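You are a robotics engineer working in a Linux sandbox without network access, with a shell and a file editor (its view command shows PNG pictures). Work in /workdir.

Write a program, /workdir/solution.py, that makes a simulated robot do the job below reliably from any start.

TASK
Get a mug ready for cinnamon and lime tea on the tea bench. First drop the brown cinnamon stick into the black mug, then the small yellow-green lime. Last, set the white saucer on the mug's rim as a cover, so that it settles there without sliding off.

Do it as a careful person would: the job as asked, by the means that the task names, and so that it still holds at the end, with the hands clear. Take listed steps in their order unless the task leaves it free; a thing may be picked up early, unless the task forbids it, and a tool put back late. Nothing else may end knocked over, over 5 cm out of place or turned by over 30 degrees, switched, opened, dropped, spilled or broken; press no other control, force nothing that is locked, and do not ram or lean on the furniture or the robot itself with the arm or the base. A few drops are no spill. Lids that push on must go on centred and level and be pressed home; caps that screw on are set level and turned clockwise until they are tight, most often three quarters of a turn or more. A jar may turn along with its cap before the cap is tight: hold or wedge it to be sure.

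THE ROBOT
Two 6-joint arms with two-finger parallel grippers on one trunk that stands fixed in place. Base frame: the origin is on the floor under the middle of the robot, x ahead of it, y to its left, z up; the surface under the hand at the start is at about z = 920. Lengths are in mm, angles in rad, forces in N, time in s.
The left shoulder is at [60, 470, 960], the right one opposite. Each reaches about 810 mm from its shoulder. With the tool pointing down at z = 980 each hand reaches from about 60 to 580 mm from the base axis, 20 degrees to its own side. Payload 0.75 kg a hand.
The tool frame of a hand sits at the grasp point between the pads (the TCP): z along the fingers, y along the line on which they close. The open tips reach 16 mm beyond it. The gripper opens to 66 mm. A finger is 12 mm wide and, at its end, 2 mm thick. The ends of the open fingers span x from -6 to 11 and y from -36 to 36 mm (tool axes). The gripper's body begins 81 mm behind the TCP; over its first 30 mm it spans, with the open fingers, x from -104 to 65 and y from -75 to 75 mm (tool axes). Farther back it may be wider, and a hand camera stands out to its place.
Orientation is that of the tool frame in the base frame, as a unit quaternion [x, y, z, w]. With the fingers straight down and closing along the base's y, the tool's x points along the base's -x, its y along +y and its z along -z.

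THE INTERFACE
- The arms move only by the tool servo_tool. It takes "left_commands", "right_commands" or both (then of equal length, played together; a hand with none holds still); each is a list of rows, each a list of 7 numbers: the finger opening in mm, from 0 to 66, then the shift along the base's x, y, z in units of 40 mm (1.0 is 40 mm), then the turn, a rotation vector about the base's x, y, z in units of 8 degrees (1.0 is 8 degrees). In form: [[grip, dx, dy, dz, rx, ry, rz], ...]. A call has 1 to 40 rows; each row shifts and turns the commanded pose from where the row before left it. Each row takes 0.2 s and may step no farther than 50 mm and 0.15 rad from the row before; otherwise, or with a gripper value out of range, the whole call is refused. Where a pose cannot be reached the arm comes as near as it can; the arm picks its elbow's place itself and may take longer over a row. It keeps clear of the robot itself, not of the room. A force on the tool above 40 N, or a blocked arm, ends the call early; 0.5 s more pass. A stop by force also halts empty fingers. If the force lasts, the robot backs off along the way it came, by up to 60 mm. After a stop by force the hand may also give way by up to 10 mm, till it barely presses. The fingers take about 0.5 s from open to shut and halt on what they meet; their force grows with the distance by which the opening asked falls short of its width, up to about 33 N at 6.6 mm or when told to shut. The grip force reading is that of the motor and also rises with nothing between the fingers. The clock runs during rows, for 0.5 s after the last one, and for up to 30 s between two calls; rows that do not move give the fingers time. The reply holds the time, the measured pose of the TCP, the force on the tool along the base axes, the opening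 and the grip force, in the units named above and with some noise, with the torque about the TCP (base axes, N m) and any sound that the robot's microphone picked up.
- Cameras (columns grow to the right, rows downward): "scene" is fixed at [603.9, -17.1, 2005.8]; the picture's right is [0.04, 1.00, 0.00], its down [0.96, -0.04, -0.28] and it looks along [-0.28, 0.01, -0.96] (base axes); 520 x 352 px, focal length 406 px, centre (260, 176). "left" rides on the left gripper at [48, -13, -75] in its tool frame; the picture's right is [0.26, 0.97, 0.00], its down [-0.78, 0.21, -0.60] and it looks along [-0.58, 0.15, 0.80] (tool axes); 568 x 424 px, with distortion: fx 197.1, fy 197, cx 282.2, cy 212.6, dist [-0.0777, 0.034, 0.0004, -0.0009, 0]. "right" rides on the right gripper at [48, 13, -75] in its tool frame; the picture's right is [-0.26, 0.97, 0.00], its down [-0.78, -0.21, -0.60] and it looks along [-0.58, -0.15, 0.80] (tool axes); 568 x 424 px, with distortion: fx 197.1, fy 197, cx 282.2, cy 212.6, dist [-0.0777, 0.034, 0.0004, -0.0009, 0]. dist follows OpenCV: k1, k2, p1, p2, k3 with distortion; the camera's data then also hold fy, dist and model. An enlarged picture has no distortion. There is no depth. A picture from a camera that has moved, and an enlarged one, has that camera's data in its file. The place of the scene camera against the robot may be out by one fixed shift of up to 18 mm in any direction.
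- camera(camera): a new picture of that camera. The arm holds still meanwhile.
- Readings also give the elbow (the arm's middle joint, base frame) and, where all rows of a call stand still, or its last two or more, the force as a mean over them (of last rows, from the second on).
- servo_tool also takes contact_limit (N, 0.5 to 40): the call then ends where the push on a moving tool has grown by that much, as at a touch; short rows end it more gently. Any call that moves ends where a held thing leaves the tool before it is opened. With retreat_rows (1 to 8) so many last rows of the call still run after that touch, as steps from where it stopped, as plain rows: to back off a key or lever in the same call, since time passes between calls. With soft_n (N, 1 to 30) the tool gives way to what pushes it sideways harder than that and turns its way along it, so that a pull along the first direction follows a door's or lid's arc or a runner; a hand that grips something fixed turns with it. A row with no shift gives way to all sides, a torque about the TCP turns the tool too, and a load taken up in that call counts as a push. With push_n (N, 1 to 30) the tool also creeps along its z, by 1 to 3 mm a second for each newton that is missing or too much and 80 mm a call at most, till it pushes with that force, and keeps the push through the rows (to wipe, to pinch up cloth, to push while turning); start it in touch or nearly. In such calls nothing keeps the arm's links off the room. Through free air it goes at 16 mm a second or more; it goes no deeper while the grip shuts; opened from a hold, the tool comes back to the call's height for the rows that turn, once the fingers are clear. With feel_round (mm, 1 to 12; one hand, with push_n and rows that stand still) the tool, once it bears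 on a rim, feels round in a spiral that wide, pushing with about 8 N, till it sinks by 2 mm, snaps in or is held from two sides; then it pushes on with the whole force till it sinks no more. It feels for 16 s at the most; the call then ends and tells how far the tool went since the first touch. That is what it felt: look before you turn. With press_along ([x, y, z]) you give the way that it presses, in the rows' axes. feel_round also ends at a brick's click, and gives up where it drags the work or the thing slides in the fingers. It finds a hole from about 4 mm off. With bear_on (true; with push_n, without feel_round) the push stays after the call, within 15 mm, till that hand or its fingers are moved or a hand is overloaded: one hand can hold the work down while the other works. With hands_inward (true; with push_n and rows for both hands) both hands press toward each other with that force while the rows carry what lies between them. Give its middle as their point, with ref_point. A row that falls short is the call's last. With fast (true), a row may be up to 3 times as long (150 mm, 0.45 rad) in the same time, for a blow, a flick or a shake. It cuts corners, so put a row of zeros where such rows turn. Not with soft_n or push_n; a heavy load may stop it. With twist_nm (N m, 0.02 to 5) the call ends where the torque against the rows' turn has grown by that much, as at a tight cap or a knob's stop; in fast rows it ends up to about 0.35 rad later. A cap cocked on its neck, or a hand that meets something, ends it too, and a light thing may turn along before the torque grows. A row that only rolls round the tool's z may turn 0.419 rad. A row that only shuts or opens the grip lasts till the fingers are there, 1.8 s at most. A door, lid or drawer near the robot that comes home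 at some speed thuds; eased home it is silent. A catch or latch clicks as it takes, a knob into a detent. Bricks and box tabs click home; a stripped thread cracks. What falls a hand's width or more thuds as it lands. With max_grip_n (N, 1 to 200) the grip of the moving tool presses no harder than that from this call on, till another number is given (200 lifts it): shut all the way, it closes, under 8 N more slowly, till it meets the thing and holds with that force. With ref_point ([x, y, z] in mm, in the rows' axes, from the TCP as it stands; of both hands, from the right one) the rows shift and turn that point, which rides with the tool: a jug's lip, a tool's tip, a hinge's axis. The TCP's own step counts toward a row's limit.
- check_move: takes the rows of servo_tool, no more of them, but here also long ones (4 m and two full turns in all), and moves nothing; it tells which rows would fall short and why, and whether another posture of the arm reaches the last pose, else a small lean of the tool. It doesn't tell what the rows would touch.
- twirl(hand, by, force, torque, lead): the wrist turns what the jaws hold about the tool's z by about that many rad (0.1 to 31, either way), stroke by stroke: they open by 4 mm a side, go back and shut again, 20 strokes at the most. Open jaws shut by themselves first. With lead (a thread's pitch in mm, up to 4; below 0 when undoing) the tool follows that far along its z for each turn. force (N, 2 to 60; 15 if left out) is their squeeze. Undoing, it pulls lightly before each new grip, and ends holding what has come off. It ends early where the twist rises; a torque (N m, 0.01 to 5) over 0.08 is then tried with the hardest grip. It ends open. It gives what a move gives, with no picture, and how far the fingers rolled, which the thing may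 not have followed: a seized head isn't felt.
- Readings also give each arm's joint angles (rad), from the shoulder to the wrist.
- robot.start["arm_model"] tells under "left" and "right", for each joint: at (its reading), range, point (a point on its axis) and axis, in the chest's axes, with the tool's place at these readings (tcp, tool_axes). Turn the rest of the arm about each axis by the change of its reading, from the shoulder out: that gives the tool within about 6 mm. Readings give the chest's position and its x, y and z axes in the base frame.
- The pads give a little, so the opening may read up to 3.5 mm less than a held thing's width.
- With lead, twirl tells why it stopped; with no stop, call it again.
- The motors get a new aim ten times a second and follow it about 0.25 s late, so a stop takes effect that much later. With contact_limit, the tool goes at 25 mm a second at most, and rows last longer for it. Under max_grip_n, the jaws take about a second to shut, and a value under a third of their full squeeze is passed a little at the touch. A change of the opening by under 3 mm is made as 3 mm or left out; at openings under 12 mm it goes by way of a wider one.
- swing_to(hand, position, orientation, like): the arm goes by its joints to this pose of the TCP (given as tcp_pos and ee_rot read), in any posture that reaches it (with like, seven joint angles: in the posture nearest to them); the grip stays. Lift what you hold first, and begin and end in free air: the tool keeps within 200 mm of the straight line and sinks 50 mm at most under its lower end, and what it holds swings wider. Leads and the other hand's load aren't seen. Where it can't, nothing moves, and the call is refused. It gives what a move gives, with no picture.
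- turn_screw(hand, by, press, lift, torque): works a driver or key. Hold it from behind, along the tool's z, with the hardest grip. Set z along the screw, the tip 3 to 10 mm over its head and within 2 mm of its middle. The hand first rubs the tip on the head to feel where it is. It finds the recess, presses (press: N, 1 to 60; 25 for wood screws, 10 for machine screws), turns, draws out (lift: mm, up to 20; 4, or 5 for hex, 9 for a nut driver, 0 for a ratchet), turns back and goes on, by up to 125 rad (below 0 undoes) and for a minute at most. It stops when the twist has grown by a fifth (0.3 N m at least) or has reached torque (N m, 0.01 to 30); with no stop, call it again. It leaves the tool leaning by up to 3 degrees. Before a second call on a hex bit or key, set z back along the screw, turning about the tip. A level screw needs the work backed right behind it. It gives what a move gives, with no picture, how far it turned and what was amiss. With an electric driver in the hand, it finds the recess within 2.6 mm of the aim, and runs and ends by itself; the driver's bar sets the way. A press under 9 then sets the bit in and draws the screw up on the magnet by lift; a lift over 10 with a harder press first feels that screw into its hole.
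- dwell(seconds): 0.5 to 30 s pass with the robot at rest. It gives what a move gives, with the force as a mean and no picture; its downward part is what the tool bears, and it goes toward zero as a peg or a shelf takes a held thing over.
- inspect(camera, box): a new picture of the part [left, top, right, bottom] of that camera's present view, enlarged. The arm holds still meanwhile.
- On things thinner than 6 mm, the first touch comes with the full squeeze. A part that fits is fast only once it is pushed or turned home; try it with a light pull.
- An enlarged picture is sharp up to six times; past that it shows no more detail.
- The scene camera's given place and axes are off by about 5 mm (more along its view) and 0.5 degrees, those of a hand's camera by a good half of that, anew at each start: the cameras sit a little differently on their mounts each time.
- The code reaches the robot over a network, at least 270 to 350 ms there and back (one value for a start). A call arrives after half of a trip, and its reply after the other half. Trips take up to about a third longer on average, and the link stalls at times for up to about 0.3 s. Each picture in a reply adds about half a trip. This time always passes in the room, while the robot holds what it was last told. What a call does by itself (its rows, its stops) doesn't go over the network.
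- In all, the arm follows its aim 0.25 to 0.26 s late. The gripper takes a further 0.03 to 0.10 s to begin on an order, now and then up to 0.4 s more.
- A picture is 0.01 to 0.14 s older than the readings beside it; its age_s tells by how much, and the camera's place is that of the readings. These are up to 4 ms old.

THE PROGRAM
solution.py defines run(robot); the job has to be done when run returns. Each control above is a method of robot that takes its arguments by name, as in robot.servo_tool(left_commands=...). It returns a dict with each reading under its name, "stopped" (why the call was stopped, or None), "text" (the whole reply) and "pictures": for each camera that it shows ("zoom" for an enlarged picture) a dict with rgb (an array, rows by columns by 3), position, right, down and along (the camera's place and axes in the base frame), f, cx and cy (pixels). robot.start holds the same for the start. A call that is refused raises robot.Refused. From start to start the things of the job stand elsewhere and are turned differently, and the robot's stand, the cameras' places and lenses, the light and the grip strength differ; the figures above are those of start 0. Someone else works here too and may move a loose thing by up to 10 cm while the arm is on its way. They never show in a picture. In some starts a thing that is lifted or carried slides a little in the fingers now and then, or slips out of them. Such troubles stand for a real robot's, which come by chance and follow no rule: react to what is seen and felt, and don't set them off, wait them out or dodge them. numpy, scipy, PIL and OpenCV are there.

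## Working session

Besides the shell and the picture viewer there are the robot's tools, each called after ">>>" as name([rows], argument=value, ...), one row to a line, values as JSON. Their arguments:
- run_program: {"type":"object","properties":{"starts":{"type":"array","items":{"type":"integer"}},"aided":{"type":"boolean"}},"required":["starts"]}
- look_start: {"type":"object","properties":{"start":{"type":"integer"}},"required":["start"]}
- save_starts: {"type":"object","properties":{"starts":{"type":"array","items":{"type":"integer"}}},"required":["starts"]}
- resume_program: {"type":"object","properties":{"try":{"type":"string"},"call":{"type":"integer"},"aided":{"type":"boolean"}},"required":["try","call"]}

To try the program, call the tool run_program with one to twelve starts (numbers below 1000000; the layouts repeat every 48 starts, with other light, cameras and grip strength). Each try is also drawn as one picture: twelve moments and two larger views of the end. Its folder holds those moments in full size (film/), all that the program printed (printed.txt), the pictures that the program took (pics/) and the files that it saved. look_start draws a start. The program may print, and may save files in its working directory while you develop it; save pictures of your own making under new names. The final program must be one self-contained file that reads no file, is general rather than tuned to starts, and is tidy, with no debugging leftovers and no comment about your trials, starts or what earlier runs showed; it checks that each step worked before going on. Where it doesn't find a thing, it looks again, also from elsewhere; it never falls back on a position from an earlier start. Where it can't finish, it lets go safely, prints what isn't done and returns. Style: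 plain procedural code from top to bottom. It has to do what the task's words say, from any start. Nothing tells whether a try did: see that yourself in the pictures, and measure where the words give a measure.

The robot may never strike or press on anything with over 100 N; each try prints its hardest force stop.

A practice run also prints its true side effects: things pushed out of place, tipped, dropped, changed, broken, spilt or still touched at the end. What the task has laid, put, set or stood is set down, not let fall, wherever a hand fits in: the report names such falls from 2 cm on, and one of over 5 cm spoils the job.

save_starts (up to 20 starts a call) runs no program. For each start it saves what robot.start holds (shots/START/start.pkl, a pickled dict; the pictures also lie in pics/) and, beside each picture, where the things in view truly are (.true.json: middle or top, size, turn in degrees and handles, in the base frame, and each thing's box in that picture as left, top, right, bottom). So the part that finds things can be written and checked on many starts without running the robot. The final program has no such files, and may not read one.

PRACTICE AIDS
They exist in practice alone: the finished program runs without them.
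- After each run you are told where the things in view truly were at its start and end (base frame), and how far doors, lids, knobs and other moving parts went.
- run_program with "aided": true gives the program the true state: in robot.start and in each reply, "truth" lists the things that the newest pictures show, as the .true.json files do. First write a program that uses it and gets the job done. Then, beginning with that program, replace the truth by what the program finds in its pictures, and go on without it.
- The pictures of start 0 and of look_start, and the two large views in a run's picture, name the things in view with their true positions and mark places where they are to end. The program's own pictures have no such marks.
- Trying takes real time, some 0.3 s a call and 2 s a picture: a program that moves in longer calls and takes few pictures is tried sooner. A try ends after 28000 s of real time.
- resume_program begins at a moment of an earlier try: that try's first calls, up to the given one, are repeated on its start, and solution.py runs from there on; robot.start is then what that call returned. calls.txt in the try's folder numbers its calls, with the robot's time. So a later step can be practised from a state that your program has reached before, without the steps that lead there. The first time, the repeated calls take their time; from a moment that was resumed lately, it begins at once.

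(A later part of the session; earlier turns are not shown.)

```bash
cd /workdir; ls; ls runs; cat src/1_head.py src/2_motion.py
```

```text
dev
pics
runs
shots
solution.py
src
start0
003_start0
004_start0
005_start0
005_start3
006_start0
006_start1
006_start15
007_start0
007_start10
007_start12
007_start16
007_start19
007_start24
007_start25
007_start30
007_start6
007_start8
008_start0
009_start0
009_start3
010_start0
010_start3
011_start1
011_start10
011_start18
011_start21
011_start28
011_start30
011_start5
011_start8
012_start10
012_start8
013_start48
013_start49
013_start50
013_start51
013_start52
013_start53
013_start54
013_start55
014_start1
014_start10
014_start11
014_start18
014_start2
014_start21
014_start4
014_start5
014_start8
014_start9
015_start1
015_start11
015_start12
015_start13
015_start18
015_start4
015_start5
015_start6
015_start7
015_start9
"""Drop the cinnamon stick and then the lime into the mug, and cover the mug with the saucer.

The scene camera finds the things and checks each step. The hand cameras aim the grasps and
drops, since a hand truly lies a little off its readings. Lengths are in mm.
"""
from itertools import product

import cv2
import numpy as np
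from scipy.ndimage import gaussian_filter1d, maximum_filter
from scipy.optimize import least_squares
from scipy.spatial import cKDTree
from scipy.spatial.transform import Rotation

STICK, LIME, MUG, SAUCER = 'cinnamon stick', 'lime', 'mug', 'saucer'
UP, SIDE = np.array([0.0, 0.0, 1.0]), np.array([0.0, 1.0, 0.0])

# The things. Each is located by one feature: the middle of the stick and of the lime,
# the inner edge of the mug's rim, and the saucer's gold ring.
BENCH, RING_HEIGHT = 920.0, 14.0
HEIGHT = {STICK: BENCH + 6, LIME: BENCH + 19, MUG: BENCH + 98, SAUCER: BENCH + RING_HEIGHT}
STICK_LENGTH, LIME_WIDTH, MOUTH_RADIUS, RING_RADIUS = 81.0, 39.5, 36.0, 50.0
DEPTH_DOUBT = {STICK: 0.1, LIME: 0.1, MUG: 0.03, SAUCER: 0.02}       # share of the distance
OUTLINE = {STICK: (42, BENCH + 12), LIME: (22, BENCH + 42),          # radius, top
           MUG: (55, BENCH + 98), SAUCER: (56, BENCH + 16)}
OPENING = {STICK: 46, LIME: 66, SAUCER: 26}
SQUEEZE = {STICK: 18, LIME: 15, SAUCER: 200}
LOOKS = {STICK: (85, 35), LIME: (100, 60), SAUCER: (90, 40, 25)}      # how far short of the grasp
APPROACH, RELEASE = {STICK: 80, LIME: 55}, {STICK: 15, LIME: 22}      # heights over the rim
HELD_WIDTH = {STICK: (6, 18), LIME: (30, 48), SAUCER: (0.7, 10)}

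# The robot.
OTHER = {'left': 'right', 'right': 'left'}
SHOULDER = {'left': np.array([60.0, 470.0, 960.0]), 'right': np.array([60.0, -470.0, 960.0])}
UPPER_ARM, FOREARM, HAND = np.array([60.0, 0.0, 300.0]), 300.0, 200.0
LEAST_SPARE = 21.0      # nearer to full stretch, the joints' friction reads as a blow on the tool
JOINT_LIMITS = np.array([[-3.0, -1.75, 0.2, -2.9, -1.75, -3.0], [3.0, 1.18, 3.0, 2.9, 2.1, 3.0]])
HAND_CORNERS = np.array([(x, side * y, z) for side in (-1, 1) for x, y, z in [
    (0, 36, 10), (-18, 45, -35), (18, 45, -35), (-25, 75, -81), (25, 75, -81),
    (-104, 25, -81), (-104, 25, -130), (65, 25, -75)]], float)
TRAVEL_HEIGHT = BENCH + 195
TRIES = 8       # for each thing

# Per hand: its readings, its commanded joint angles, what it holds, and how much farther off
# it finds the mug than the scene camera has it.
arms = {}
places = {}     # per thing: where the scene camera last saw it, and its direction
dropped = set()     # what has been let go in the mug's mouth
scene = {'rise': 0.0}      # by how much the scene camera reckons things too high


class Trouble(Exception):
    """A step went wrong and has to be begun anew."""


# ---------------------------------------------------------------- geometry

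def unit(v):
    return v / np.linalg.norm(v)


def flat(v):
    return v * [1, 1, 0]


def turn(axis, angle):
    return cv2.Rodrigues(axis * angle)[0]


def righting(normal):
    """The least rotation that sets this normal upright."""
    return Rotation.align_vectors([UP], [normal])[0].as_matrix()


def outward(hand, point):
    """The level direction from the shoulder to a point."""
    return unit(flat(point - SHOULDER[hand]))


def pointing(way, pitch, roll=0):
    """The tool heading a level way, pitch degrees below level, rolled about itself."""
    return turn(UP, np.arctan2(way[1], way[0])) @ turn(SIDE, np.radians(90 + pitch)) @ turn(UP, np.radians(roll))


def facing(hand, point, pitch, roll=0):
    return pointing(outward(hand, point), pitch, roll)


def tool_pose(hand, q):
    upper = turn(UP, q[0]) @ turn(SIDE, q[1])
    fore = upper @ turn(SIDE, q[2])
    rot = fore @ turn(UP, q[3]) @ turn(SIDE, q[4]) @ turn(UP, q[5])
    return SHOULDER[hand] + upper @ UPPER_ARM + FOREARM * fore[:, 2] + HAND * rot[:, 2], rot


def spare_reach(hand, pos, rot):
    return np.linalg.norm(UPPER_ARM) + FOREARM - np.linalg.norm(pos - HAND * rot[:, 2] - SHOULDER[hand])


def joints_for(hand, pos, rot):
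    """Joint angles for a tool pose, or None if it is out of reach."""
    if not 8 < spare_reach(hand, pos, rot) < 450:
        return None
    wrist = pos - HAND * rot[:, 2] - SHOULDER[hand]
    span, upper = np.linalg.norm(wrist), np.linalg.norm(UPPER_ARM)
    crook = np.arctan2(UPPER_ARM[0], UPPER_ARM[2])
    waist = np.arctan2(wrist[1], wrist[0])
    shoulder = (np.arccos(wrist[2] / span) - crook
                - np.arccos((upper ** 2 + span ** 2 - FOREARM ** 2) / (2 * upper * span)))
    elbow = crook + np.arccos((span ** 2 - upper ** 2 - FOREARM ** 2) / (2 * upper * FOREARM))
    rest = (turn(UP, waist) @ turn(SIDE, shoulder + elbow)).T @ rot
    twist = np.arctan(rest[1, 2] / rest[0, 2]) if abs(rest[1, 2]) > 1e-6 else 0.0
    rest = turn(UP, -twist) @ rest
    q = np.array([waist, shoulder, elbow, twist,
                  np.arctan2(rest[0, 2], rest[2, 2]), np.arctan2(rest[1, 0], rest[1, 1])])
    return q if np.all((JOINT_LIMITS[0] < q) & (q < JOINT_LIMITS[1])) else None


# ---------------------------------------------------------------- moving

def take_readings(hand, reply):
    arm = arms[hand]
    arm['q'] = np.delete(reply[hand + '_joint angles'], 2) * ([-1, 1, 1, -1, 1, -1] if hand == 'left' else 1)
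    arm['pos'], arm['rot'] = tool_pose(hand, arm['q'])
    arm['width'] = reply[hand + '_width']


def usual_lag(hand, q):
    """Reading minus command of each joint, after it has turned up (row 0) or down (row 1)."""
    reach = np.linalg.norm(flat(tool_pose(hand, q)[0] - SHOULDER[hand]))
    return np.array([[-0.004, 0.002, -0.008, 0, -0.003, 0],
                     [0.004, 0.012 + 5.8e-5 * reach, 0.018, 0, 0.012, 0]])


def play(robot, hand, rows, **options):
    for k in range(0, len(rows), 40):
        reply = robot.servo_tool(**{hand + '_commands': rows[k:k + 40]}, **options)
        take_readings(hand, reply)
        if reply['stopped']:
            arms[hand]['aim'] = arms[hand]['q']
            raise Trouble(f'the {hand} hand was stopped: {reply["stopped"]}')


def joint_steps(hand, first, last, step, ease):
    """Joint angles on the way from first to last, at most step mm and 0.12 rad of the tool apart.

    With an ease over 1 the steps shorten toward the end.
    """
    points = np.array([tool_pose(hand, q)[0] for q in np.linspace(first, last, 9)])
    length = 8 * np.linalg.norm(np.diff(points, axis=0), axis=1).max()
    way = last - first
    angle = np.abs(way[[0, 3, 5]]).sum() + abs(way[[1, 2, 4]].sum())
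    count = int(np.ceil(ease * max(0.5, length / step, angle / 0.12)))
    return last - way * np.linspace(1, 0, count + 1)[1:, None] ** ease


def drive(robot, hand, pos, rot, step=25, learn=True):
    """Go to a pose by the joints, step mm a row, leading each joint by what friction holds it back."""
    arm = arms[hand]
    goal = joints_for(hand, pos, rot)
    if goal is None:
        raise Trouble(f'a pose is out of the {hand} hand\'s reach')
    way = goal - arm['q']
    least = np.array([0.002, 0.002, 0.003, np.inf, 0.005, np.inf])
    ways = np.array([way > least, way < -least])
    kept = np.where(np.isfinite(least), arm['q'] - arm['aim'], 0)
    first = arm['q'] - np.select(ways, usual_lag(hand, arm['q']) + arm['extra lag'], kept)
    last = goal - np.select(ways, usual_lag(hand, goal) + arm['extra lag'], kept)
    path = [arm['aim'], *joint_steps(hand, arm['aim'], first, 35, 1), *joint_steps(hand, first, last, step, 1.5)]
    poses = [tool_pose(hand, q) for q in path]
    play(robot, hand, [[arm['grip'], *(p1 - p0) / 40, *Rotation.from_matrix(r1 @ r0.T).as_rotvec(degrees=True) / 8]
                       for (p0, r0), (p1, r1) in zip(poses, poses[1:])])
    arm['aim'] = last
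    if learn:
        extra = np.clip(arm['q'] - last - usual_lag(hand, goal), -0.02, 0.02)
        arm['extra lag'] += 0.6 * ways * (extra - arm['extra lag'])
    if arm['holds'] and not holding(hand, arm['holds']):
        raise Trouble(f'the {arm["holds"]} slipped out of the fingers')


def settle(robot, hand, pos, rot, step=15, within=2.5):
    """Go to a pose and correct until the readings agree with it."""
    for turns in range(4):
        drive(robot, hand, pos, rot, step)
        off = np.linalg.norm(arms[hand]['pos'] - pos)
        if off < within * (1 + turns // 2):
            break
        if turns > 1 and off > 10:
            raise Trouble(f'something holds the {hand} hand back')


def touch_down(robot, hand, pos, rot, way, doubt):
    """Creep along way through pos, give or take doubt mm, until the hand is held up. True if it was."""
    arm = arms[hand]
    settle(robot, hand, pos - way * doubt, rot, step=8)
    for depth in np.arange(-doubt + 3, doubt + 9, 3):
        before = arm['pos']
        drive(robot, hand, pos + way * depth, rot, learn=False)
        behind = (pos + way * depth - arm['pos'])[2] / way[2]
        if behind > 7 or behind > 3.5 and (arm['pos'] - before)[2] / way[2] < 1.3:
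            return True
    return False


def set_grip(robot, hand, opening, squeeze=200):
    arms[hand]['grip'] = opening
    play(robot, hand, [[opening, 0, 0, 0, 0, 0, 0]] * 3, max_grip_n=squeeze)


def holding(hand, name):
    low, high = HELD_WIDTH[name]
    return low < arms[hand]['width'] < high


def let_go(robot, hand, opening):
    arms[hand]['holds'] = None
    set_grip(robot, hand, opening)


def swing(robot, hand, pos, rot):
    """Go to a pose by an absolute command, so that the commanded pose is known again."""
    q = joints_for(hand, pos, rot)
    like = np.insert(q * ([-1, 1, 1, -1, 1, -1] if hand == 'left' else 1), 2, 0)
    take_readings(hand, robot.swing_to(hand=hand, position=pos.tolist(), like=like.tolist(),
                                       orientation=Rotation.from_matrix(rot).as_quat().tolist()))
    arms[hand].update({'aim': q, 'extra lag': np.zeros((2, 6))})


def drawn_in(hand, pos, rot):
    """This position, drawn toward the shoulder as far as the arm's reach needs."""
    for nearer in pos - np.arange(0, 250, 2)[:, None] * outward(hand, pos):
        if spare_reach(hand, nearer, rot) > LEAST_SPARE:
            return nearer
    raise Trouble(f'a pose is out of the {hand} hand\'s reach')


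def rise(robot, hand):
    arm = arms[hand]
    if arm['pos'][2] < TRAVEL_HEIGHT - 20:
        drive(robot, hand, drawn_in(hand, flat(arm['pos']) + UP * TRAVEL_HEIGHT, arm['rot']), arm['rot'], step=15)


def travel(robot, hand, pos, rot):
    """Go over all things to above a pose."""
    rise(robot, hand)
    drive(robot, hand, drawn_in(hand, flat(pos) + UP * max(pos[2], TRAVEL_HEIGHT), rot), rot)


def park(robot, hand):
    """Take the hand out of the scene camera's view of the work."""
    pos = SHOULDER[hand] + [220, 0, 210]
    swing(robot, hand, pos, facing(hand, pos, 80))
```

```bash
cd /workdir; cat src/4_plan.py src/5_steps.py
```

```text
# ---------------------------------------------------------------- choosing poses
# A choice is a cost (0 is ideal), a position and an orientation of the tool.

NO_CHOICE = (np.inf, None, None)
RELAY_COST = 45


def cheapest(choices):
    return min(choices, key=lambda choice: choice[0], default=NO_CHOICE)


def strain(hand, pos, rot):
    """The cost of a pose near the end of the arm's reach or with the wrist twisted far."""
    q = joints_for(hand, pos, rot)
    if q is None:
        return np.inf
    spare = spare_reach(hand, pos, rot) - LEAST_SPARE
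    return max(0, 25 - spare) + 6 * max(0, 6 - spare) + 30 * max(0, abs(q[3]) - 0.6) + 15 * max(0, abs(q[5]) - 2.5)


def crowding(pos, rot, spared):
    """The cost of the hand coming near the bench, the other things or the utensils behind the mug."""
    corners = pos + HAND_CORNERS @ rot.T
    cost = 0
    for name, (place, _) in places.items():
        if name not in spared:
            radius, top = OUTLINE[name]
            gap = np.maximum(np.linalg.norm(flat(corners - place), axis=1) - radius, corners[:, 2] - top).min()
            cost += 2 * max(0, 25 - gap)
    body = corners[HAND_CORNERS[:, 2] < -50]
    cost += 3 * max(0, BENCH + 35 - body[:, 2].min())
    behind = body[body[:, 2] < BENCH + 125, 0] - (places[MUG][0][0] - 60)
    return cost + 0.4 * behind.max(initial=0)


def holding_at(hand, point, hold, pitch, roll):
    """The pose, facing away from the shoulder, that brings hold (in the tool's axes) to a point."""
    pos = point
    for _ in range(3):
        rot = facing(hand, pos, pitch, roll)
        pos = point - rot @ hold
    return pos, rot


def aligned(hand, pos, own, seen, pitch, roll):
    """The tool facing pos, pitched and rolled so that own (in its axes) points the way of seen."""
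    angles = least_squares(lambda x: facing(hand, pos, *x) @ own - seen, [pitch, roll]).x
    return facing(hand, pos, *angles)


def pinch_roll(hand):
    """The roll that sets one finger over the other, with the hand's camera on the upper side."""
    return -90 if hand == 'left' else 90


def grasps(hand, name, place, way):
    """The ways to take a thing. Each ends with a fingertip just on the bench."""
    if name == STICK:
        # The tool leans toward the end that will hang down into the mug, and sideways if it must.
        for end in (unit(flat(way)), -unit(flat(way))):
            for lean, side in product((25, 15, 35, 45), range(-30, 31, 10)):
                rot = turn(end, np.radians(side)) @ pointing(end, 90 - lean)
                tips = [[x, y, 16] for x in (-6, 6) for y in (-OPENING[STICK] / 2, OPENING[STICK] / 2)] @ rot.T
                depth = (tips[:, 2].min() + HEIGHT[STICK] - BENCH) / rot[2, 2]
                yield 0.06 * ((lean - 25) ** 2 + side ** 2), place - 5 * end - depth * rot[:, 2], rot
    elif name == LIME:
        for pitch, roll in product(range(35, 76, 10), range(-60, 61, 30)):
            pos, rot = holding_at(hand, place, np.zeros(3), pitch, roll)
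            yield 0.6 * abs(pitch - 65) + 0.2 * abs(roll) + 150 * abs(rot[2, 1]), pos, rot
    else:
        # One finger goes under the near rim, the other over it.
        roll = pinch_roll(hand)
        pos, rot = holding_at(hand, place, np.array([0, 28.4 * np.sign(roll), 37.5]), 47, roll)
        yield strain(hand, pos + 15 * outward(hand, pos), rot), pos, aligned(hand, pos, UP @ rot, way, 47, roll)


def best_grasp(hand, name, place, way, like=None):
    choices = []
    for cost, pos, rot in grasps(hand, name, place, way):
        cost += strain(hand, pos, rot) + 0.2 * min(100, strain(hand, pos - LOOKS[name][-1] * rot[:, 2], rot))
        if like is not None:
            cost += 25 * np.linalg.norm(rot - like)
        if cost < np.inf:
            choices.append((cost + crowding(pos, rot, [name]), pos, rot))
    return cheapest(choices)


def best_drop(hand, name, mouth, roll=165):
    """The pose to let go in over the mouth. It is rolled so that the hand's camera looks in from above."""
    if name == SAUCER:
        pos, rot = holding_at(hand, mouth, np.array([0, 28 * np.sign(pinch_roll(hand)), 39]), 32, pinch_roll(hand))
        return strain(hand, pos, rot) + 0.3 * min(100, strain(hand, pos + UP * 70, rot)), pos, rot
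    choices = []
    for pitch, height in product(range(15, 61, 5), (0, 14)):
        pos, rot = holding_at(hand, mouth + UP * (RELEASE[name] + height), np.array([0, 0, 10.0 if name == STICK else 4]), pitch, roll)
        cost = strain(hand, pos, rot) + 0.3 * min(100, strain(hand, flat(pos) + UP * (mouth[2] + APPROACH[name]), rot))
        cost += 0.5 * abs(pitch - (35 if name == STICK else 50)) + 0.5 * height - 6
        choices.append((cost + crowding(pos, rot, [name, MUG]), pos, rot))
    return cheapest(choices)


def route_costs(hand, name):
    """The cost of this hand bringing a held thing to the mug itself, and of leaving that to the other."""
    mouth = places[MUG][0]
    own, other = (best_drop(each, name, mouth + arms[each]['farther'] * outward(each, mouth))[0]
                  for each in (hand, OTHER[hand]))
    return own, other + RELAY_COST


def best_hand(name):
    cost, hand = min((best_grasp(hand, name, *places[name])[0] + min(route_costs(hand, name)), hand) for hand in arms)
    if cost == np.inf:
        raise Trouble(f'no hand can bring the {name} to the mug')
    return hand


def best_spot(hand, name, taker):
    """The pose that sets a held thing down as it lay before, on a free spot where the taker can get it."""
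    old_pos, old_rot = arms[hand]['grasp']
    old_place, old_way = places[name]
    heading = np.arctan2(*outward(hand, old_pos)[1::-1])
    front = min(place[0] for place, _ in places.values())
    best = NO_CHOICE
    for x, y in product(range(380, 561, 30), range(-270, 271, 30)):
        spot = np.array([x, y, old_place[2]])
        room = min(np.linalg.norm(flat(spot - place)) - OUTLINE[other][0] - OUTLINE[name][0]
                   for other, (place, _) in places.items() if other != name)
        for extra in range(0, 360, 20) if name == STICK else [0]:
            yaw = turn(UP, np.arctan2(*outward(hand, spot)[1::-1]) - heading + np.radians(extra))
            pos, rot = spot + yaw @ (old_pos - old_place), yaw @ old_rot
            cost = strain(hand, pos, rot) + 3 * max(0, 45 - room) + 0.1 * max(0, front - x)
            if room > 15 and cost < best[0]:
                cost += crowding(pos, rot, [name]) + best_grasp(taker, name, spot, yaw @ old_way)[0]
                best = cheapest([best, (cost, pos, rot)])
    return best


# ---------------------------------------------------------------- looking

def hand_picture(robot, hand):
    return robot.camera(camera=hand)['pictures'][hand]


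def look(robot, hand, name, guess, span):
    """Place and direction of a thing, by the hand's camera and as the hand's readings have it."""
    arm = arms[hand]
    for again in (False, True):
        if again:
            drive(robot, hand, drawn_in(hand, arm['pos'] + 25 * UP - 10 * outward(hand, guess), arm['rot']), arm['rot'])
        pic = hand_picture(robot, hand)
        found = find(pic, name, guess, span)
        if found and np.linalg.norm(flat(found[0] - guess)) < span + 15:
            break
    else:
        raise Trouble(f'the {name} is not where it was')
    place, way = found
    if name == STICK:       # its length tells little of its distance, as it is seen at a slant
        place = at_height(pic, place, HEIGHT[STICK] + np.clip(0.4 * (place[2] - HEIGHT[STICK]), -8, 8))
    if name == SAUCER:      # it lies level, so its tilt is the tilt of the hand beyond its readings
        place = arm['pos'] + righting(way) @ (place - arm['pos'])
    return place, way


def search(robot, name):
    """Look over the bench for a thing with the cameras of the free hands. True if its place is then known."""
    for hand in [hand for hand in arms if not arms[hand]['holds']]:
        side, found = np.sign(SHOULDER[hand][1]), None
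        for x, y in ((330, 250), (330, 50), (450, 100), (480, 280)):
            pos = np.array([x, side * y, TRAVEL_HEIGHT + 10])
            travel(robot, hand, pos, facing(hand, pos, 45, 165))
            pic = hand_picture(robot, hand)
            found = find(pic, name, at_height(pic, pic['position'] + pic['along'], HEIGHT[name]), 260)
            if found:
                break
        park(robot, hand)
        if found:
            places[name] = at_height(pic, found[0], HEIGHT[name]), found[1]
            return True
    return False


def survey(robot, names):
    """Note where the scene camera sees these things now. Returns the picture and those that it missed."""
    pic, missed = scene_mosaic(robot), []
    for name in names:
        if name == MUG and name in places:      # it has look-alikes, and is never moved far
            found = find(pic, name, places[name][0], 130)
        else:
            found = find(pic, name, np.array([500, 0, HEIGHT[name]]), 500)
        if found:
            places[name] = at_height(pic, found[0], HEIGHT[name]), found[1]
        else:
            missed.append(name)
    return pic, missed


# ---------------------------------------------------------------- steps

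def pick(robot, hand, name):
    """Take a thing from the bench, aiming anew with each look on the way down."""
    arm = arms[hand]
    place, way = places[name]
    _, pos, rot = best_grasp(hand, name, place, way if name == STICK else UP)
    set_grip(robot, hand, OPENING[name])
    travel(robot, hand, pos - LOOKS[name][0] * rot[:, 2], rot)
    span = 60
    for short in LOOKS[name] + LOOKS[name][-1:] * 2:
        settle(robot, hand, drawn_in(hand, pos - short * rot[:, 2], rot), rot)
        before, (place, way) = place, look(robot, hand, name, place, span)
        cost, pos, rot = best_grasp(hand, name, place, way, like=rot)
        if cost == np.inf:
            raise Trouble(f'the {hand} hand cannot reach the {name}')
        if short == LOOKS[name][-1] and np.linalg.norm(flat(place - before)) < 8:
            break
        span = 30
    touch_down(robot, hand, pos, rot, rot[:, 2], 12 if name == STICK else 9)
    # Leaning fingers rise as they shut on the stick, so the hand sinks by as much.
    last_bit = {STICK: UP * (1 - 17 * abs(rot[2, 1])), LIME: 4 * UP, SAUCER: 11 * outward(hand, pos)}[name]
    drive(robot, hand, arm['pos'] + last_bit, rot, step=4, learn=False)
    set_grip(robot, hand, 0, SQUEEZE[name])
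    if not holding(hand, name):
        raise Trouble(f'the grasp missed the {name}')
    arm.update(holds=name, grasp=(arm['pos'], rot))
    places[name] = place, way
    dropped.discard(name)
    pos = arm['pos'] + UP * 45
    if name == SAUCER:      # it tips up in the pinch
        rot = facing(hand, pos, 36, pinch_roll(hand))
    drive(robot, hand, drawn_in(hand, pos, rot), rot, step=8)


def withdraw(robot, hand):
    """Take the open hand back along its fingers, then up and out of the way."""
    arm = arms[hand]
    if arm['pos'][2] < TRAVEL_HEIGHT - 20:
        drive(robot, hand, drawn_in(hand, arm['pos'] - 45 * arm['rot'][:, 2], arm['rot']), arm['rot'], step=8)
    rise(robot, hand)
    park(robot, hand)


def put_down(robot, hand, taker):
    """Set the held thing on the bench where the taker can get it."""
    name = arms[hand]['holds']
    cost, pos, rot = best_spot(hand, name, taker)
    if cost == np.inf:
        raise Trouble(f'there is no spot for the {name}')
    travel(robot, hand, pos, rot)
    drive(robot, hand, drawn_in(hand, pos + UP * 40, rot), rot, step=15)
    if not touch_down(robot, hand, pos, rot, -UP, 15):
        raise Trouble(f'the {name} did not meet the bench')
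    drive(robot, hand, arms[hand]['pos'] + UP, rot, learn=False)
    let_go(robot, hand, OPENING[name])
    withdraw(robot, hand)


def come_over_mug(robot, hand, name):
    """Go above the mug, sighting it past the fingers on the way. Gives its mouth and the pose to let go in."""
    mouth, roll = places[MUG][0], 165 * np.sign(arms[hand]['q'][5] or 1)
    out = outward(hand, mouth)
    aside = -60 * np.sign(SHOULDER[hand][1]) * np.cross(UP, out)
    for short, height, pitch, span in ((110, 88, 42, 60), (85, 66, 38, 30)):
        pos = mouth - short * out + aside + height * UP
        rot = facing(hand, pos, pitch, roll)
        if span == 60:
            travel(robot, hand, pos, rot)
        drive(robot, hand, drawn_in(hand, pos, rot), rot, step=15)
        mouth = look(robot, hand, MUG, mouth, span)[0]
        mouth[2] = max(mouth[2], HEIGHT[MUG] - 8)
    arms[hand]['farther'] = np.clip((mouth - places[MUG][0]) @ out, 0, 35)
    cost, pos, rot = best_drop(hand, name, mouth, roll)
    if cost == np.inf:
        raise Trouble(f'the {hand} hand cannot reach the mug')
    drive(robot, hand, drawn_in(hand, flat(pos) + UP * (mouth[2] + APPROACH[name]), rot), rot, step=15)
    return mouth, pos, rot


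def peek(robot, hand, name, mouth, pos, rot):
    """Look into the mug between the open fingers, and leave. True if the thing is seen inside."""
    drive(robot, hand, drawn_in(hand, pos + UP * 40 - 12 * outward(hand, pos), rot), rot, step=10)
    set_grip(robot, hand, 66)
    inside = shows_inside(hand_picture(robot, hand), name, mouth)
    rise(robot, hand)
    park(robot, hand)
    return inside


def drop_in(robot, hand, name):
    """Let the held stick or lime go in the mug's mouth. True if it is then seen inside."""
    mouth, pos, rot = come_over_mug(robot, hand, name)
    settle(robot, hand, drawn_in(hand, pos + UP * 12, rot), rot, step=10, within=5)
    settle(robot, hand, drawn_in(hand, pos, rot), rot, step=8)
    let_go(robot, hand, 30 if name == STICK else 52)
    dropped.add(name)
    return peek(robot, hand, name, mouth, pos, rot)


def held_saucer(robot, hand):
    """The held saucer's middle and normal in the tool's axes."""
    arm, side, pic = arms[hand], np.sign(pinch_roll(hand)), hand_picture(robot, hand)
    guess = arm['pos'] + arm['rot'] @ [2, 24 * side, 44]
    mask = gold_line(pic, guess)
    normals = [arm['rot'] @ unit(np.array([twist, 0.85 * side, -0.52])) for twist in (0, 0.15, -0.15)]
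    odd, centre, normal = cheapest(found for normal in normals for found in fit_ring(pic, mask, guess, normal, 10))
    if odd > 1:
        raise Trouble('the saucer is not held as it should be')
    return (centre - arm['pos']) @ arm['rot'], normal @ arm['rot']


def scene_ring(robot, guess, span):
    """Where the scene camera sees the middle of the saucer's ring, its height reckoned from its size."""
    found = find(scene_zoom(robot, guess, span + 60), SAUCER, guess, span)
    if not found:
        raise Trouble('the scene camera does not see the saucer')
    return found[0]


def cover(robot, hand):
    """Set the held saucer level on the mug's rim, centring it in the scene camera's view."""
    arm, roll = arms[hand], pinch_roll(hand)
    mouth, upright = places[MUG][0], places[SAUCER][1]
    hold, own = held_saucer(robot, hand)
    pos, rot = holding_at(hand, mouth - 135 * outward(hand, mouth) + UP * 55, hold, 32, roll)
    rot = aligned(hand, pos, own, upright, 32, roll)
    drive(robot, hand, drawn_in(hand, flat(arm['pos']) + UP * pos[2], arm['rot']), arm['rot'], step=12)
    settle(robot, hand, pos, rot, step=12)
    pic = scene_zoom(robot, mouth, 70)
    found = find(pic, MUG, mouth, 30)
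    if not found:
        raise Trouble('the mug is not where it was')
    mouth = at_height(pic, found[0], HEIGHT[MUG] + scene['rise'])
    places[MUG] = at_height(pic, found[0], HEIGHT[MUG]), UP
    ring = scene_ring(robot, arm['pos'] + arm['rot'] @ hold + UP * scene['rise'], 45)
    for gap in (32, 12, 3):
        goal = mouth + UP * (RING_HEIGHT + gap)
        for _ in range(3):
            pos = arm['pos'] + goal - ring
            hold, own = held_saucer(robot, hand)
            rot = aligned(hand, pos, own, upright, 32, roll)
            pos += (arm['rot'] - rot) @ hold
            settle(robot, hand, drawn_in(hand, pos, rot), rot, step=10, within=1.5)
            ring = scene_ring(robot, goal, 20)
            if np.linalg.norm(ring - goal) < (8 if gap > 20 else 3):
                break
        if np.linalg.norm(ring - goal) > 8:
            raise Trouble('the saucer does not come over the mug')
    let_go(robot, hand, 16)
    drive(robot, hand, arm['pos'] - 40 * outward(hand, mouth) + UP * 8, arm['rot'], step=6)
    withdraw(robot, hand)


def lies_on_mug(robot):
    """Whether the saucer is seen to cover the mug."""
    goal = places[MUG][0] + UP * (RING_HEIGHT - 2 + scene['rise'])
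    pic = scene_zoom(robot, goal, 90)
    found = find(pic, SAUCER, goal, 30)
    return bool(found) and abs(found[0][2] - goal[2]) < 25


def recover(robot, name):
    """After trouble, empty hands go back to their places; one that still holds its thing draws back."""
    for hand, arm in arms.items():
        take_readings(hand, robot.dwell(seconds=0.5))
        if arm['holds'] and holding(hand, name):
            rise(robot, hand)
            back = max(0, 240 - np.linalg.norm(flat(places[MUG][0] - arm['pos'])))
            swing(robot, hand, drawn_in(hand, arm['pos'] - back * outward(hand, arm['pos']), arm['rot']), arm['rot'])
        else:
            let_go(robot, hand, arm['grip'] or OPENING[name])
            withdraw(robot, hand)


def attempt(robot, name, rest):
    """One go at bringing a thing to the mug. True once it is seen to be there."""
    hand = next((hand for hand in arms if arms[hand]['holds']), None)
    if name == SAUCER and not hand and lies_on_mug(robot):
        return True
    pic, missed = survey(robot, [MUG] + rest + ([] if hand else [name]))
    if MUG not in places and not search(robot, MUG):
        raise Trouble('the mug is not to be seen')
    if not hand:
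        if name != SAUCER and MUG not in missed and shows_inside(pic, name, places[MUG][0]):
            return True
        if name in missed:
            near = min(arms, key=lambda hand: np.linalg.norm(places[MUG][0] - SHOULDER[hand]))
            if name != SAUCER and peek(robot, near, name, *come_over_mug(robot, near, name)):
                return True
            if not search(robot, name):
                if name in dropped:     # it is nowhere else, so the mug's wall hides it
                    return True
                raise Trouble(f'the {name} is not to be seen')
        if name == SAUCER:
            scene['rise'] = scene_ring(robot, places[SAUCER][0], 20)[2] - HEIGHT[SAUCER]
        hand = best_hand(name)
        pick(robot, hand, name)
    itself, relayed = route_costs(hand, name)
    if itself > relayed:
        put_down(robot, hand, OTHER[hand])
        return False
    if name != SAUCER:
        return drop_in(robot, hand, name)
    cover(robot, hand)
    return lies_on_mug(robot)


def bring(robot, name, rest):
    """Try until a thing is at the mug, or else leave it on the bench. True if it got there."""
    troubled = False
    for tries_left in range(TRIES, -1, -1):
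        try:
            if troubled:
                recover(robot, name)
                troubled = False
            if not tries_left:
                for hand in [hand for hand in arms if arms[hand]['holds']]:
                    put_down(robot, hand, hand)
            elif attempt(robot, name, rest):
                return True
        except (Trouble, robot.Refused) as trouble:
            print(trouble)
            troubled = True
    return False


def run(robot):
    for hand in SHOULDER:
        arms[hand] = {'grip': 66, 'holds': None, 'farther': 8}
        park(robot, hand)
    order = [STICK, LIME, SAUCER]
    for k, name in enumerate(order):
        if not bring(robot, name, order[k + 1:]):
            print('Not done: bringing these to the mug:', ', '.join(order[k:]))
            return
        places.pop(name, None)
    print('Done: the cinnamon stick and the lime are in the mug, and the saucer covers it.')
```

```bash
cd /workdir; cat src/3_vision.py; cat dev/build.sh; cat dev/show.sh; cat dev/lib.py; cat dev/ed.py
```

```text
# ---------------------------------------------------------------- pictures

def project(pic, points):
    """Pixel coordinates of points in the base frame."""
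    d = (points - pic['position']) @ np.array([pic['right'], pic['down'], pic['along']]).T
    x, y = (d[..., k] / np.maximum(d[..., 2], 1.0) for k in (0, 1))
    k1, k2, p1, p2, _ = pic.get('dist', np.zeros(5))
    r2 = x * x + y * y
    gain = 1 + k1 * r2 + k2 * r2 * r2
    x, y = (x * gain + 2 * p1 * x * y + p2 * (r2 + 2 * x * x),
            y * gain + 2 * p2 * x * y + p1 * (r2 + 2 * y * y))
    return np.stack([pic['cx'] + pic['f'] * x, pic['cy'] + pic.get('fy', pic['f']) * y], -1)


def sample(pic, image, points):
    """An image's values where the picture shows a grid of points; zero outside of it."""
    uv = np.clip(project(pic, points) - 0.5, -9, 9999).astype(np.float32)
    return cv2.remap(image.astype(np.float32), uv[..., 0], uv[..., 1], cv2.INTER_LINEAR)


def level_grid(centre, span):
    """Points 1 mm apart on the level square that reaches span mm to each side of centre."""
    steps = np.arange(-span, span + 1.0)
    return centre + np.stack(np.meshgrid(steps, steps, [0.0], indexing='ij'), -1)[:, :, 0]


def circle(centre, normal, radius, count=120):
    a = unit(np.cross(SIDE, normal))
    angles = np.linspace(0, 2 * np.pi, count, endpoint=False)[:, None]
    return centre + radius * (np.cos(angles) * a + np.sin(angles) * np.cross(normal, a))


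def at_height(pic, point, z):
    """Where the line of sight to a point passes this height."""
    ray = point - pic['position']
    return pic['position'] + ray * (z - pic['position'][2]) / ray[2]


def enlarge(robot, camera, pic, centre, span):
    """A new, enlarged picture of what lies within span mm of centre; pic is the camera's plain view."""
    size = np.array(pic['rgb'].shape[1::-1], float)
    uv = project(pic, circle(centre, UP, span))
    half = size / 2 * np.clip((np.ptp(uv, axis=0) / size).max(), 1 / 6, 1)
    middle = np.clip((uv.min(0) + uv.max(0)) / 2, half, size - half)
    box = np.clip([middle - half, middle + half], 0, size)
    return robot.inspect(camera=camera, box=box.ravel().tolist())['pictures']['zoom']


def scene_zoom(robot, centre, span):
    return enlarge(robot, 'scene', robot.start['pictures']['scene'], centre, span)


def scene_mosaic(robot):
    """The scene camera's whole view, three times enlarged, joined from the tiles that show the bench."""
    plain = robot.camera(camera='scene')['pictures']['scene']
    pic = dict(plain, rgb=cv2.resize(plain['rgb'], None, fx=3, fy=3),
               f=3 * plain['f'], cx=3 * plain['cx'], cy=3 * plain['cy'])
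    size = np.array(plain['rgb'].shape[1::-1]) / 3
    bench = project(plain, np.array([(x, y, BENCH) for x in range(240, 800, 20) for y in range(-500, 500, 20)]))
    for corner in [size * (i, j) for i in range(3) for j in range(3)]:
        if np.all((bench > corner) & (bench < corner + size), axis=1).any():
            tile = robot.inspect(camera='scene', box=[*corner, *corner + size])['pictures']['zoom']
            k = pic['f'] / tile['f']
            shift = np.array([[k, 0, pic['cx'] - k * tile['cx']], [0, k, pic['cy'] - k * tile['cy']]])
            cv2.warpAffine(tile['rgb'], shift, pic['rgb'].shape[1::-1], pic['rgb'], borderMode=cv2.BORDER_TRANSPARENT)
    return pic


# ---------------------------------------------------------------- finding things
# Each finder searches span mm round a guess. A find is a misfit (the less the better), the
# feature's place, with the distance from the camera reckoned from its size, and a direction:
# along the stick, or normal to a circle.

def tint(name, rgb):
    """How much browner (for the stick) or greener (for the lime) each colour is than most of them."""
    usual = np.median(rgb[rgb.sum(-1) > 0], axis=0) + 5 if rgb.any() else np.ones(3)
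    usual = np.sqrt(usual) if name == LIME else usual
    red, green, blue = np.moveaxis(rgb * usual.mean() / usual, -1, 0)
    greener = 0.5 * (green - blue) - np.maximum(red - green, 0) - 0.08 * green
    return greener if name == LIME else 0.6 * (red - blue) - 2 * np.maximum(greener, 0)


def patches(grid, score, filled=False):
    """Middle, long direction, length, width and cells of the patches where a score stands out."""
    for level in (10, 17, 28):
        mask = cv2.morphologyEx((cv2.blur(score, (2, 2)) > level).astype(np.uint8), cv2.MORPH_OPEN, np.ones((2, 2)))
        count, labels, stats, _ = cv2.connectedComponentsWithStats(cv2.morphologyEx(mask, cv2.MORPH_CLOSE, np.ones((7, 7))))
        for k in range(1, count):
            if 350 < stats[k, cv2.CC_STAT_AREA] < 4500:
                cells = labels == k
                if filled:      # a highlight leaves a hole or a bay in the colour
                    hull = cv2.convexHull(cv2.findNonZero(cells.astype(np.uint8)))
                    cells = cv2.fillConvexPoly(np.zeros_like(mask), hull, 1) > 0
                points = grid[cells]
                ways = np.linalg.eigh(np.cov(points.T))[1][:, :0:-1]
                low, high = np.percentile((points - points.mean(0)) @ ways, [0.5, 99.5], axis=0)
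                yield points.mean(0) + ways @ (low + high) / 2, ways[:, 0], *(high - low + 1), cells


def by_size(pic, point, ratio):
    return pic['position'] + (point - pic['position']) * ratio


def find_stick(pic, guess, span):
    grid = level_grid(guess, span + 45)
    rgb = sample(pic, pic['rgb'], grid)
    for middle, way, length, width, cells in patches(grid, tint(STICK, rgb)):
        red, _, blue = np.median(rgb[cells], axis=0)
        orange, ragged = 0.43 - blue / red, 0.75 - cells.sum() / (length * width)
        odd = abs(length / width - 6) / 3 + max(0, orange) / 0.12 + max(0, ragged) / 0.2 + max(0, 130 - red) / 60
        yield odd, by_size(pic, middle, STICK_LENGTH / length), way


def find_lime(pic, guess, span):
    grid = level_grid(guess, span + 30)
    for middle, _, length, width, cells in patches(grid, tint(LIME, sample(pic, pic['rgb'], grid)), filled=True):
        slant = abs(unit(middle - pic['position'])[2])
        ragged = 0.7 - cells.sum() / (length * width)
        odd = abs(length * slant / width - 1) / 0.4 + max(0, ragged) / 0.15
        yield odd, by_size(pic, middle, LIME_WIDTH / np.sqrt(length * width * slant)), UP


def ring_mean(image, inner, outer):
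    steps = np.arange(-60, 61)
    radii = np.hypot(*np.meshgrid(steps, steps))
    kernel = ((radii >= inner) & (radii <= outer)).astype(np.float32)
    return cv2.filter2D(image, -1, kernel / kernel.sum())


def peaks(grid, score, span, count):
    best = (score == maximum_filter(score, 25)) & (score > 0)
    best &= np.abs(grid - grid.mean((0, 1))).max(-1) <= span
    return grid[best][np.argsort(-score[best])[:count]]


def pixels_per_mm(pic, point):
    return pic['f'] / np.linalg.norm(point - pic['position'])


def fit_circle(pic, pixels, centre, normal, radius, slack, finest, stiffness):
    """The circle in space that runs through most of these pixels, and the share of it that they cover.

    The guess may be off by about slack mm and the pixels by finest mm; stiffness holds the circle to its normal.
    """
    tilt_axes = circle(np.zeros(3), normal, 1, 4)[:2]
    per_mm = pixels_per_mm(pic, centre)

    def outline(x):
        return project(pic, circle(centre + x[:3], unit(normal + x[3:] @ tilt_axes), radius, 240))

    def misfit(x, scale):
        uv = outline(x)
        nearest = cKDTree(uv).query(pixels)[1]
        along = (np.roll(uv, 1, 0) - np.roll(uv, -1, 0))[nearest]
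        off = pixels - uv[nearest]
        across = (off[:, 0] * along[:, 1] - off[:, 1] * along[:, 0]) / (np.linalg.norm(along, axis=1) + 1e-9)
        return np.append(np.arctan(across / per_mm / scale), stiffness * x[3:])

    x = np.zeros(5)
    for scale in np.geomspace(slack, finest, 3):
        x = least_squares(misfit, x, args=(scale,), x_scale=[3, 3, 3, 0.05, 0.05], max_nfev=25).x
    cover = np.mean(cKDTree(pixels).query(outline(x))[0] < per_mm + 1)
    return centre + x[:3], unit(normal + x[3:] @ tilt_axes), cover


def gold_line(pic, near):
    """A mask of thin yellow lines on white, as thin as the saucer's ring would be near that point."""
    rgb, size = pic['rgb'].astype(np.float32), 2 * max(6, int(3.5 * pixels_per_mm(pic, near))) + 1
    ground = cv2.morphologyEx(rgb, cv2.MORPH_CLOSE, np.ones((size, size)))
    dip = 1 - rgb / np.maximum(ground, 1)
    return (ground.min(-1) > 120) & (dip[..., 2] > 1.3 * dip[..., 0] + 0.055) & (rgb[..., 0] > rgb[..., 2] + 6)


def fit_ring(pic, mask, centre, normal, slack):
    """The saucer's gold ring near a guess: one find or none."""
    pixels = np.argwhere(mask)[:, ::-1] + 0.5
    if len(pixels):
        gaps = cKDTree(project(pic, circle(centre, normal, RING_RADIUS))).query(pixels)[0]
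        pixels = pixels[gaps < 2 * slack * pixels_per_mm(pic, centre)]
    if len(pixels) > 60:
        centre, normal, cover = fit_circle(pic, pixels[::1 + len(pixels) // 900], centre, normal, RING_RADIUS, slack, 1.5, 5)
        yield (1 - cover) / 0.7, centre, normal


def find_saucer(pic, guess, span):
    grid, mask = level_grid(guess, span + 60), gold_line(pic, guess)
    score = ring_mean(sample(pic, mask, grid), RING_RADIUS - 5, RING_RADIUS + 5)
    for peak in peaks(grid, score, span, 2):
        yield from fit_ring(pic, mask, peak, UP, 7)


def find_mug(pic, guess, span):
    """The mug is told by the sharp step from its pale inside to its black rim."""
    grid, grey = level_grid(guess, span + 45), pic['rgb'].mean(-1)
    light = np.log(grey + 15)
    view = sample(pic, light, grid)
    view[view == 0] = np.median(light)
    score = ring_mean(view, MOUTH_RADIUS - 6, MOUTH_RADIUS - 1) - ring_mean(view, MOUTH_RADIUS + 1, MOUTH_RADIUS + 4)
    for centre in [guess, *peaks(grid, score, span, 4 + span // 70)]:
        normal = UP
        for slack in (8, 4, 2):
            radii = MOUTH_RADIUS + np.arange(-slack, slack + 0.1, 0.25)
            spokes = np.stack([circle(centre, normal, radius) for radius in radii], 1)
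            fall = -gaussian_filter1d(sample(pic, grey, spokes), 2, axis=1, order=1, mode='nearest')
            edge = spokes[np.arange(len(spokes)), fall.argmax(1)][fall.max(1) > 2]
            if len(edge) < 30:
                break
            centre, normal, cover = fit_circle(pic, project(pic, edge), centre, UP, MOUTH_RADIUS, slack, 0.7, 35)
        else:
            inside, rim = (sample(pic, light, circle(centre, normal, MOUTH_RADIUS + d)[None]) for d in (-3, 2))
            white = np.median(sample(pic, pic['rgb'].min(-1), circle(centre, normal, MOUTH_RADIUS / 2)[None]))
            yield (1 - min(cover, np.mean(inside - rim > 0.3))) / 0.65 + max(0, white - 215) / 110, centre, normal


FINDER = {STICK: find_stick, LIME: find_lime, MUG: find_mug, SAUCER: find_saucer}


def misfit_of(pic, name, guess, span, odd, place, way):
    """How unlikely a find is, by its looks, its height, its tilt and its distance from the guess."""
    total = odd + abs(place[2] - guess[2]) / (28 + DEPTH_DOUBT[name] * np.linalg.norm(place - pic['position']))
    if name == STICK:      # brown things out of reach don't count
        total += max(0, min(np.linalg.norm(place - shoulder) for shoulder in SHOULDER.values()) - 660) / 40
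    else:
        total += np.linalg.norm(way - UP) / 0.3
    if span < 200:      # a find where one is expected needs less proof
        total += np.linalg.norm(flat(place - guess)) / 200 - 0.6
    return total if odd < 1 else np.inf


def find(pic, name, guess, span):
    """Place and direction of the best find of a thing at about the guess's height, or None."""
    total, place, way = cheapest((misfit_of(pic, name, guess, span, *found), *found[1:])
                                 for found in FINDER[name](pic, guess, span))
    return (place, way) if total < 1.5 else None


def shows_inside(pic, name, mouth):
    """Whether the stick's or the lime's colour is seen through the mug's mouth."""
    disc = np.stack([circle(mouth, UP, radius) for radius in np.sqrt(np.linspace(9, 32 ** 2, 30))])
    rgb = sample(pic, pic['rgb'], disc).reshape(-1, 3) + 10
    red, green, blue = (rgb / np.median(rgb, axis=0)).T
    if name == STICK:
        return np.mean((red > 1.28 * green) & (red > 1.4 * blue)) > 0.007
    return np.mean((green > 1.35 * blue) & (red < 1.1 * green)) > 0.04
#!/bin/sh
cd /workdir
cat src/1_head.py src/2_motion.py src/3_vision.py src/4_plan.py src/5_steps.py > solution.py
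[ "$1" = debug ] && cat dev/debug.py >> solution.py
python -m pyflakes solution.py 2>/dev/null; python -c "import ast;ast.parse(open('solution.py').read())"; wc -l solution.py
#!/bin/sh
# show.sh run pattern
grep -v "^ find.* 500\|   settle\|     drive" /workdir/runs/$1/verbose.txt | cut -c1-125 | grep -E "${2:-.}"
import pickle,glob,sys,os
for f in('1_head','2_motion','3_vision','4_plan','5_steps'): exec(open(f'/workdir/src/{f}.py').read())
np.set_printoptions(precision=1,suppress=True,linewidth=200)
def load(run):
    L=pickle.load(open(f'/workdir/runs/{run}/log.pkl','rb')); P={}
    for e in L:
        if 'pic' in e:
            e['pic']['rgb']=cv2.imdecode(e['pic']['rgb'],1); P[e['pic']['call']]=e
    return L,P
def crop(pic,centre,half,marks=(),text='',out=300,gamma=.7):
    u,v=project(pic,centre); k=out/(2*half); M=np.array([[k,0,(half-u)*k+(k-1)/2],[0,k,(half-v)*k+(k-1)/2]])
    im=cv2.warpAffine((255*(pic['rgb']/255)**gamma).astype(np.uint8),M,(out,out),flags=cv2.INTER_CUBIC)
    for pts,col in marks:
        for x,y in (project(pic,pts)-[u-half,v-half])*k: cv2.circle(im,(int(x),int(y)),1,col,-1)
    cv2.putText(im,text,(2,12),0,.42,(0,255,255)); return im
def sheet(tiles,cols,name='/tmp/a.png'):
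    while len(tiles)%cols: tiles.append(tiles[0]*0)
    cv2.imwrite(name,np.vstack([np.hstack(tiles[i:i+cols]) for i in range(0,len(tiles),cols)])[...,::-1])
def sub(f,a,b,n=1):
    s=open(f).read(); assert s.count(a)>=1,(f,a); assert n!=1 or s.count(a)==1,(f,a,s.count(a)); open(f,'w').write(s.replace(a,b))
H,M,V,P,S=[f'/workdir/src/{n}.py' for n in('1_head','2_motion','3_vision','4_plan','5_steps')]
```

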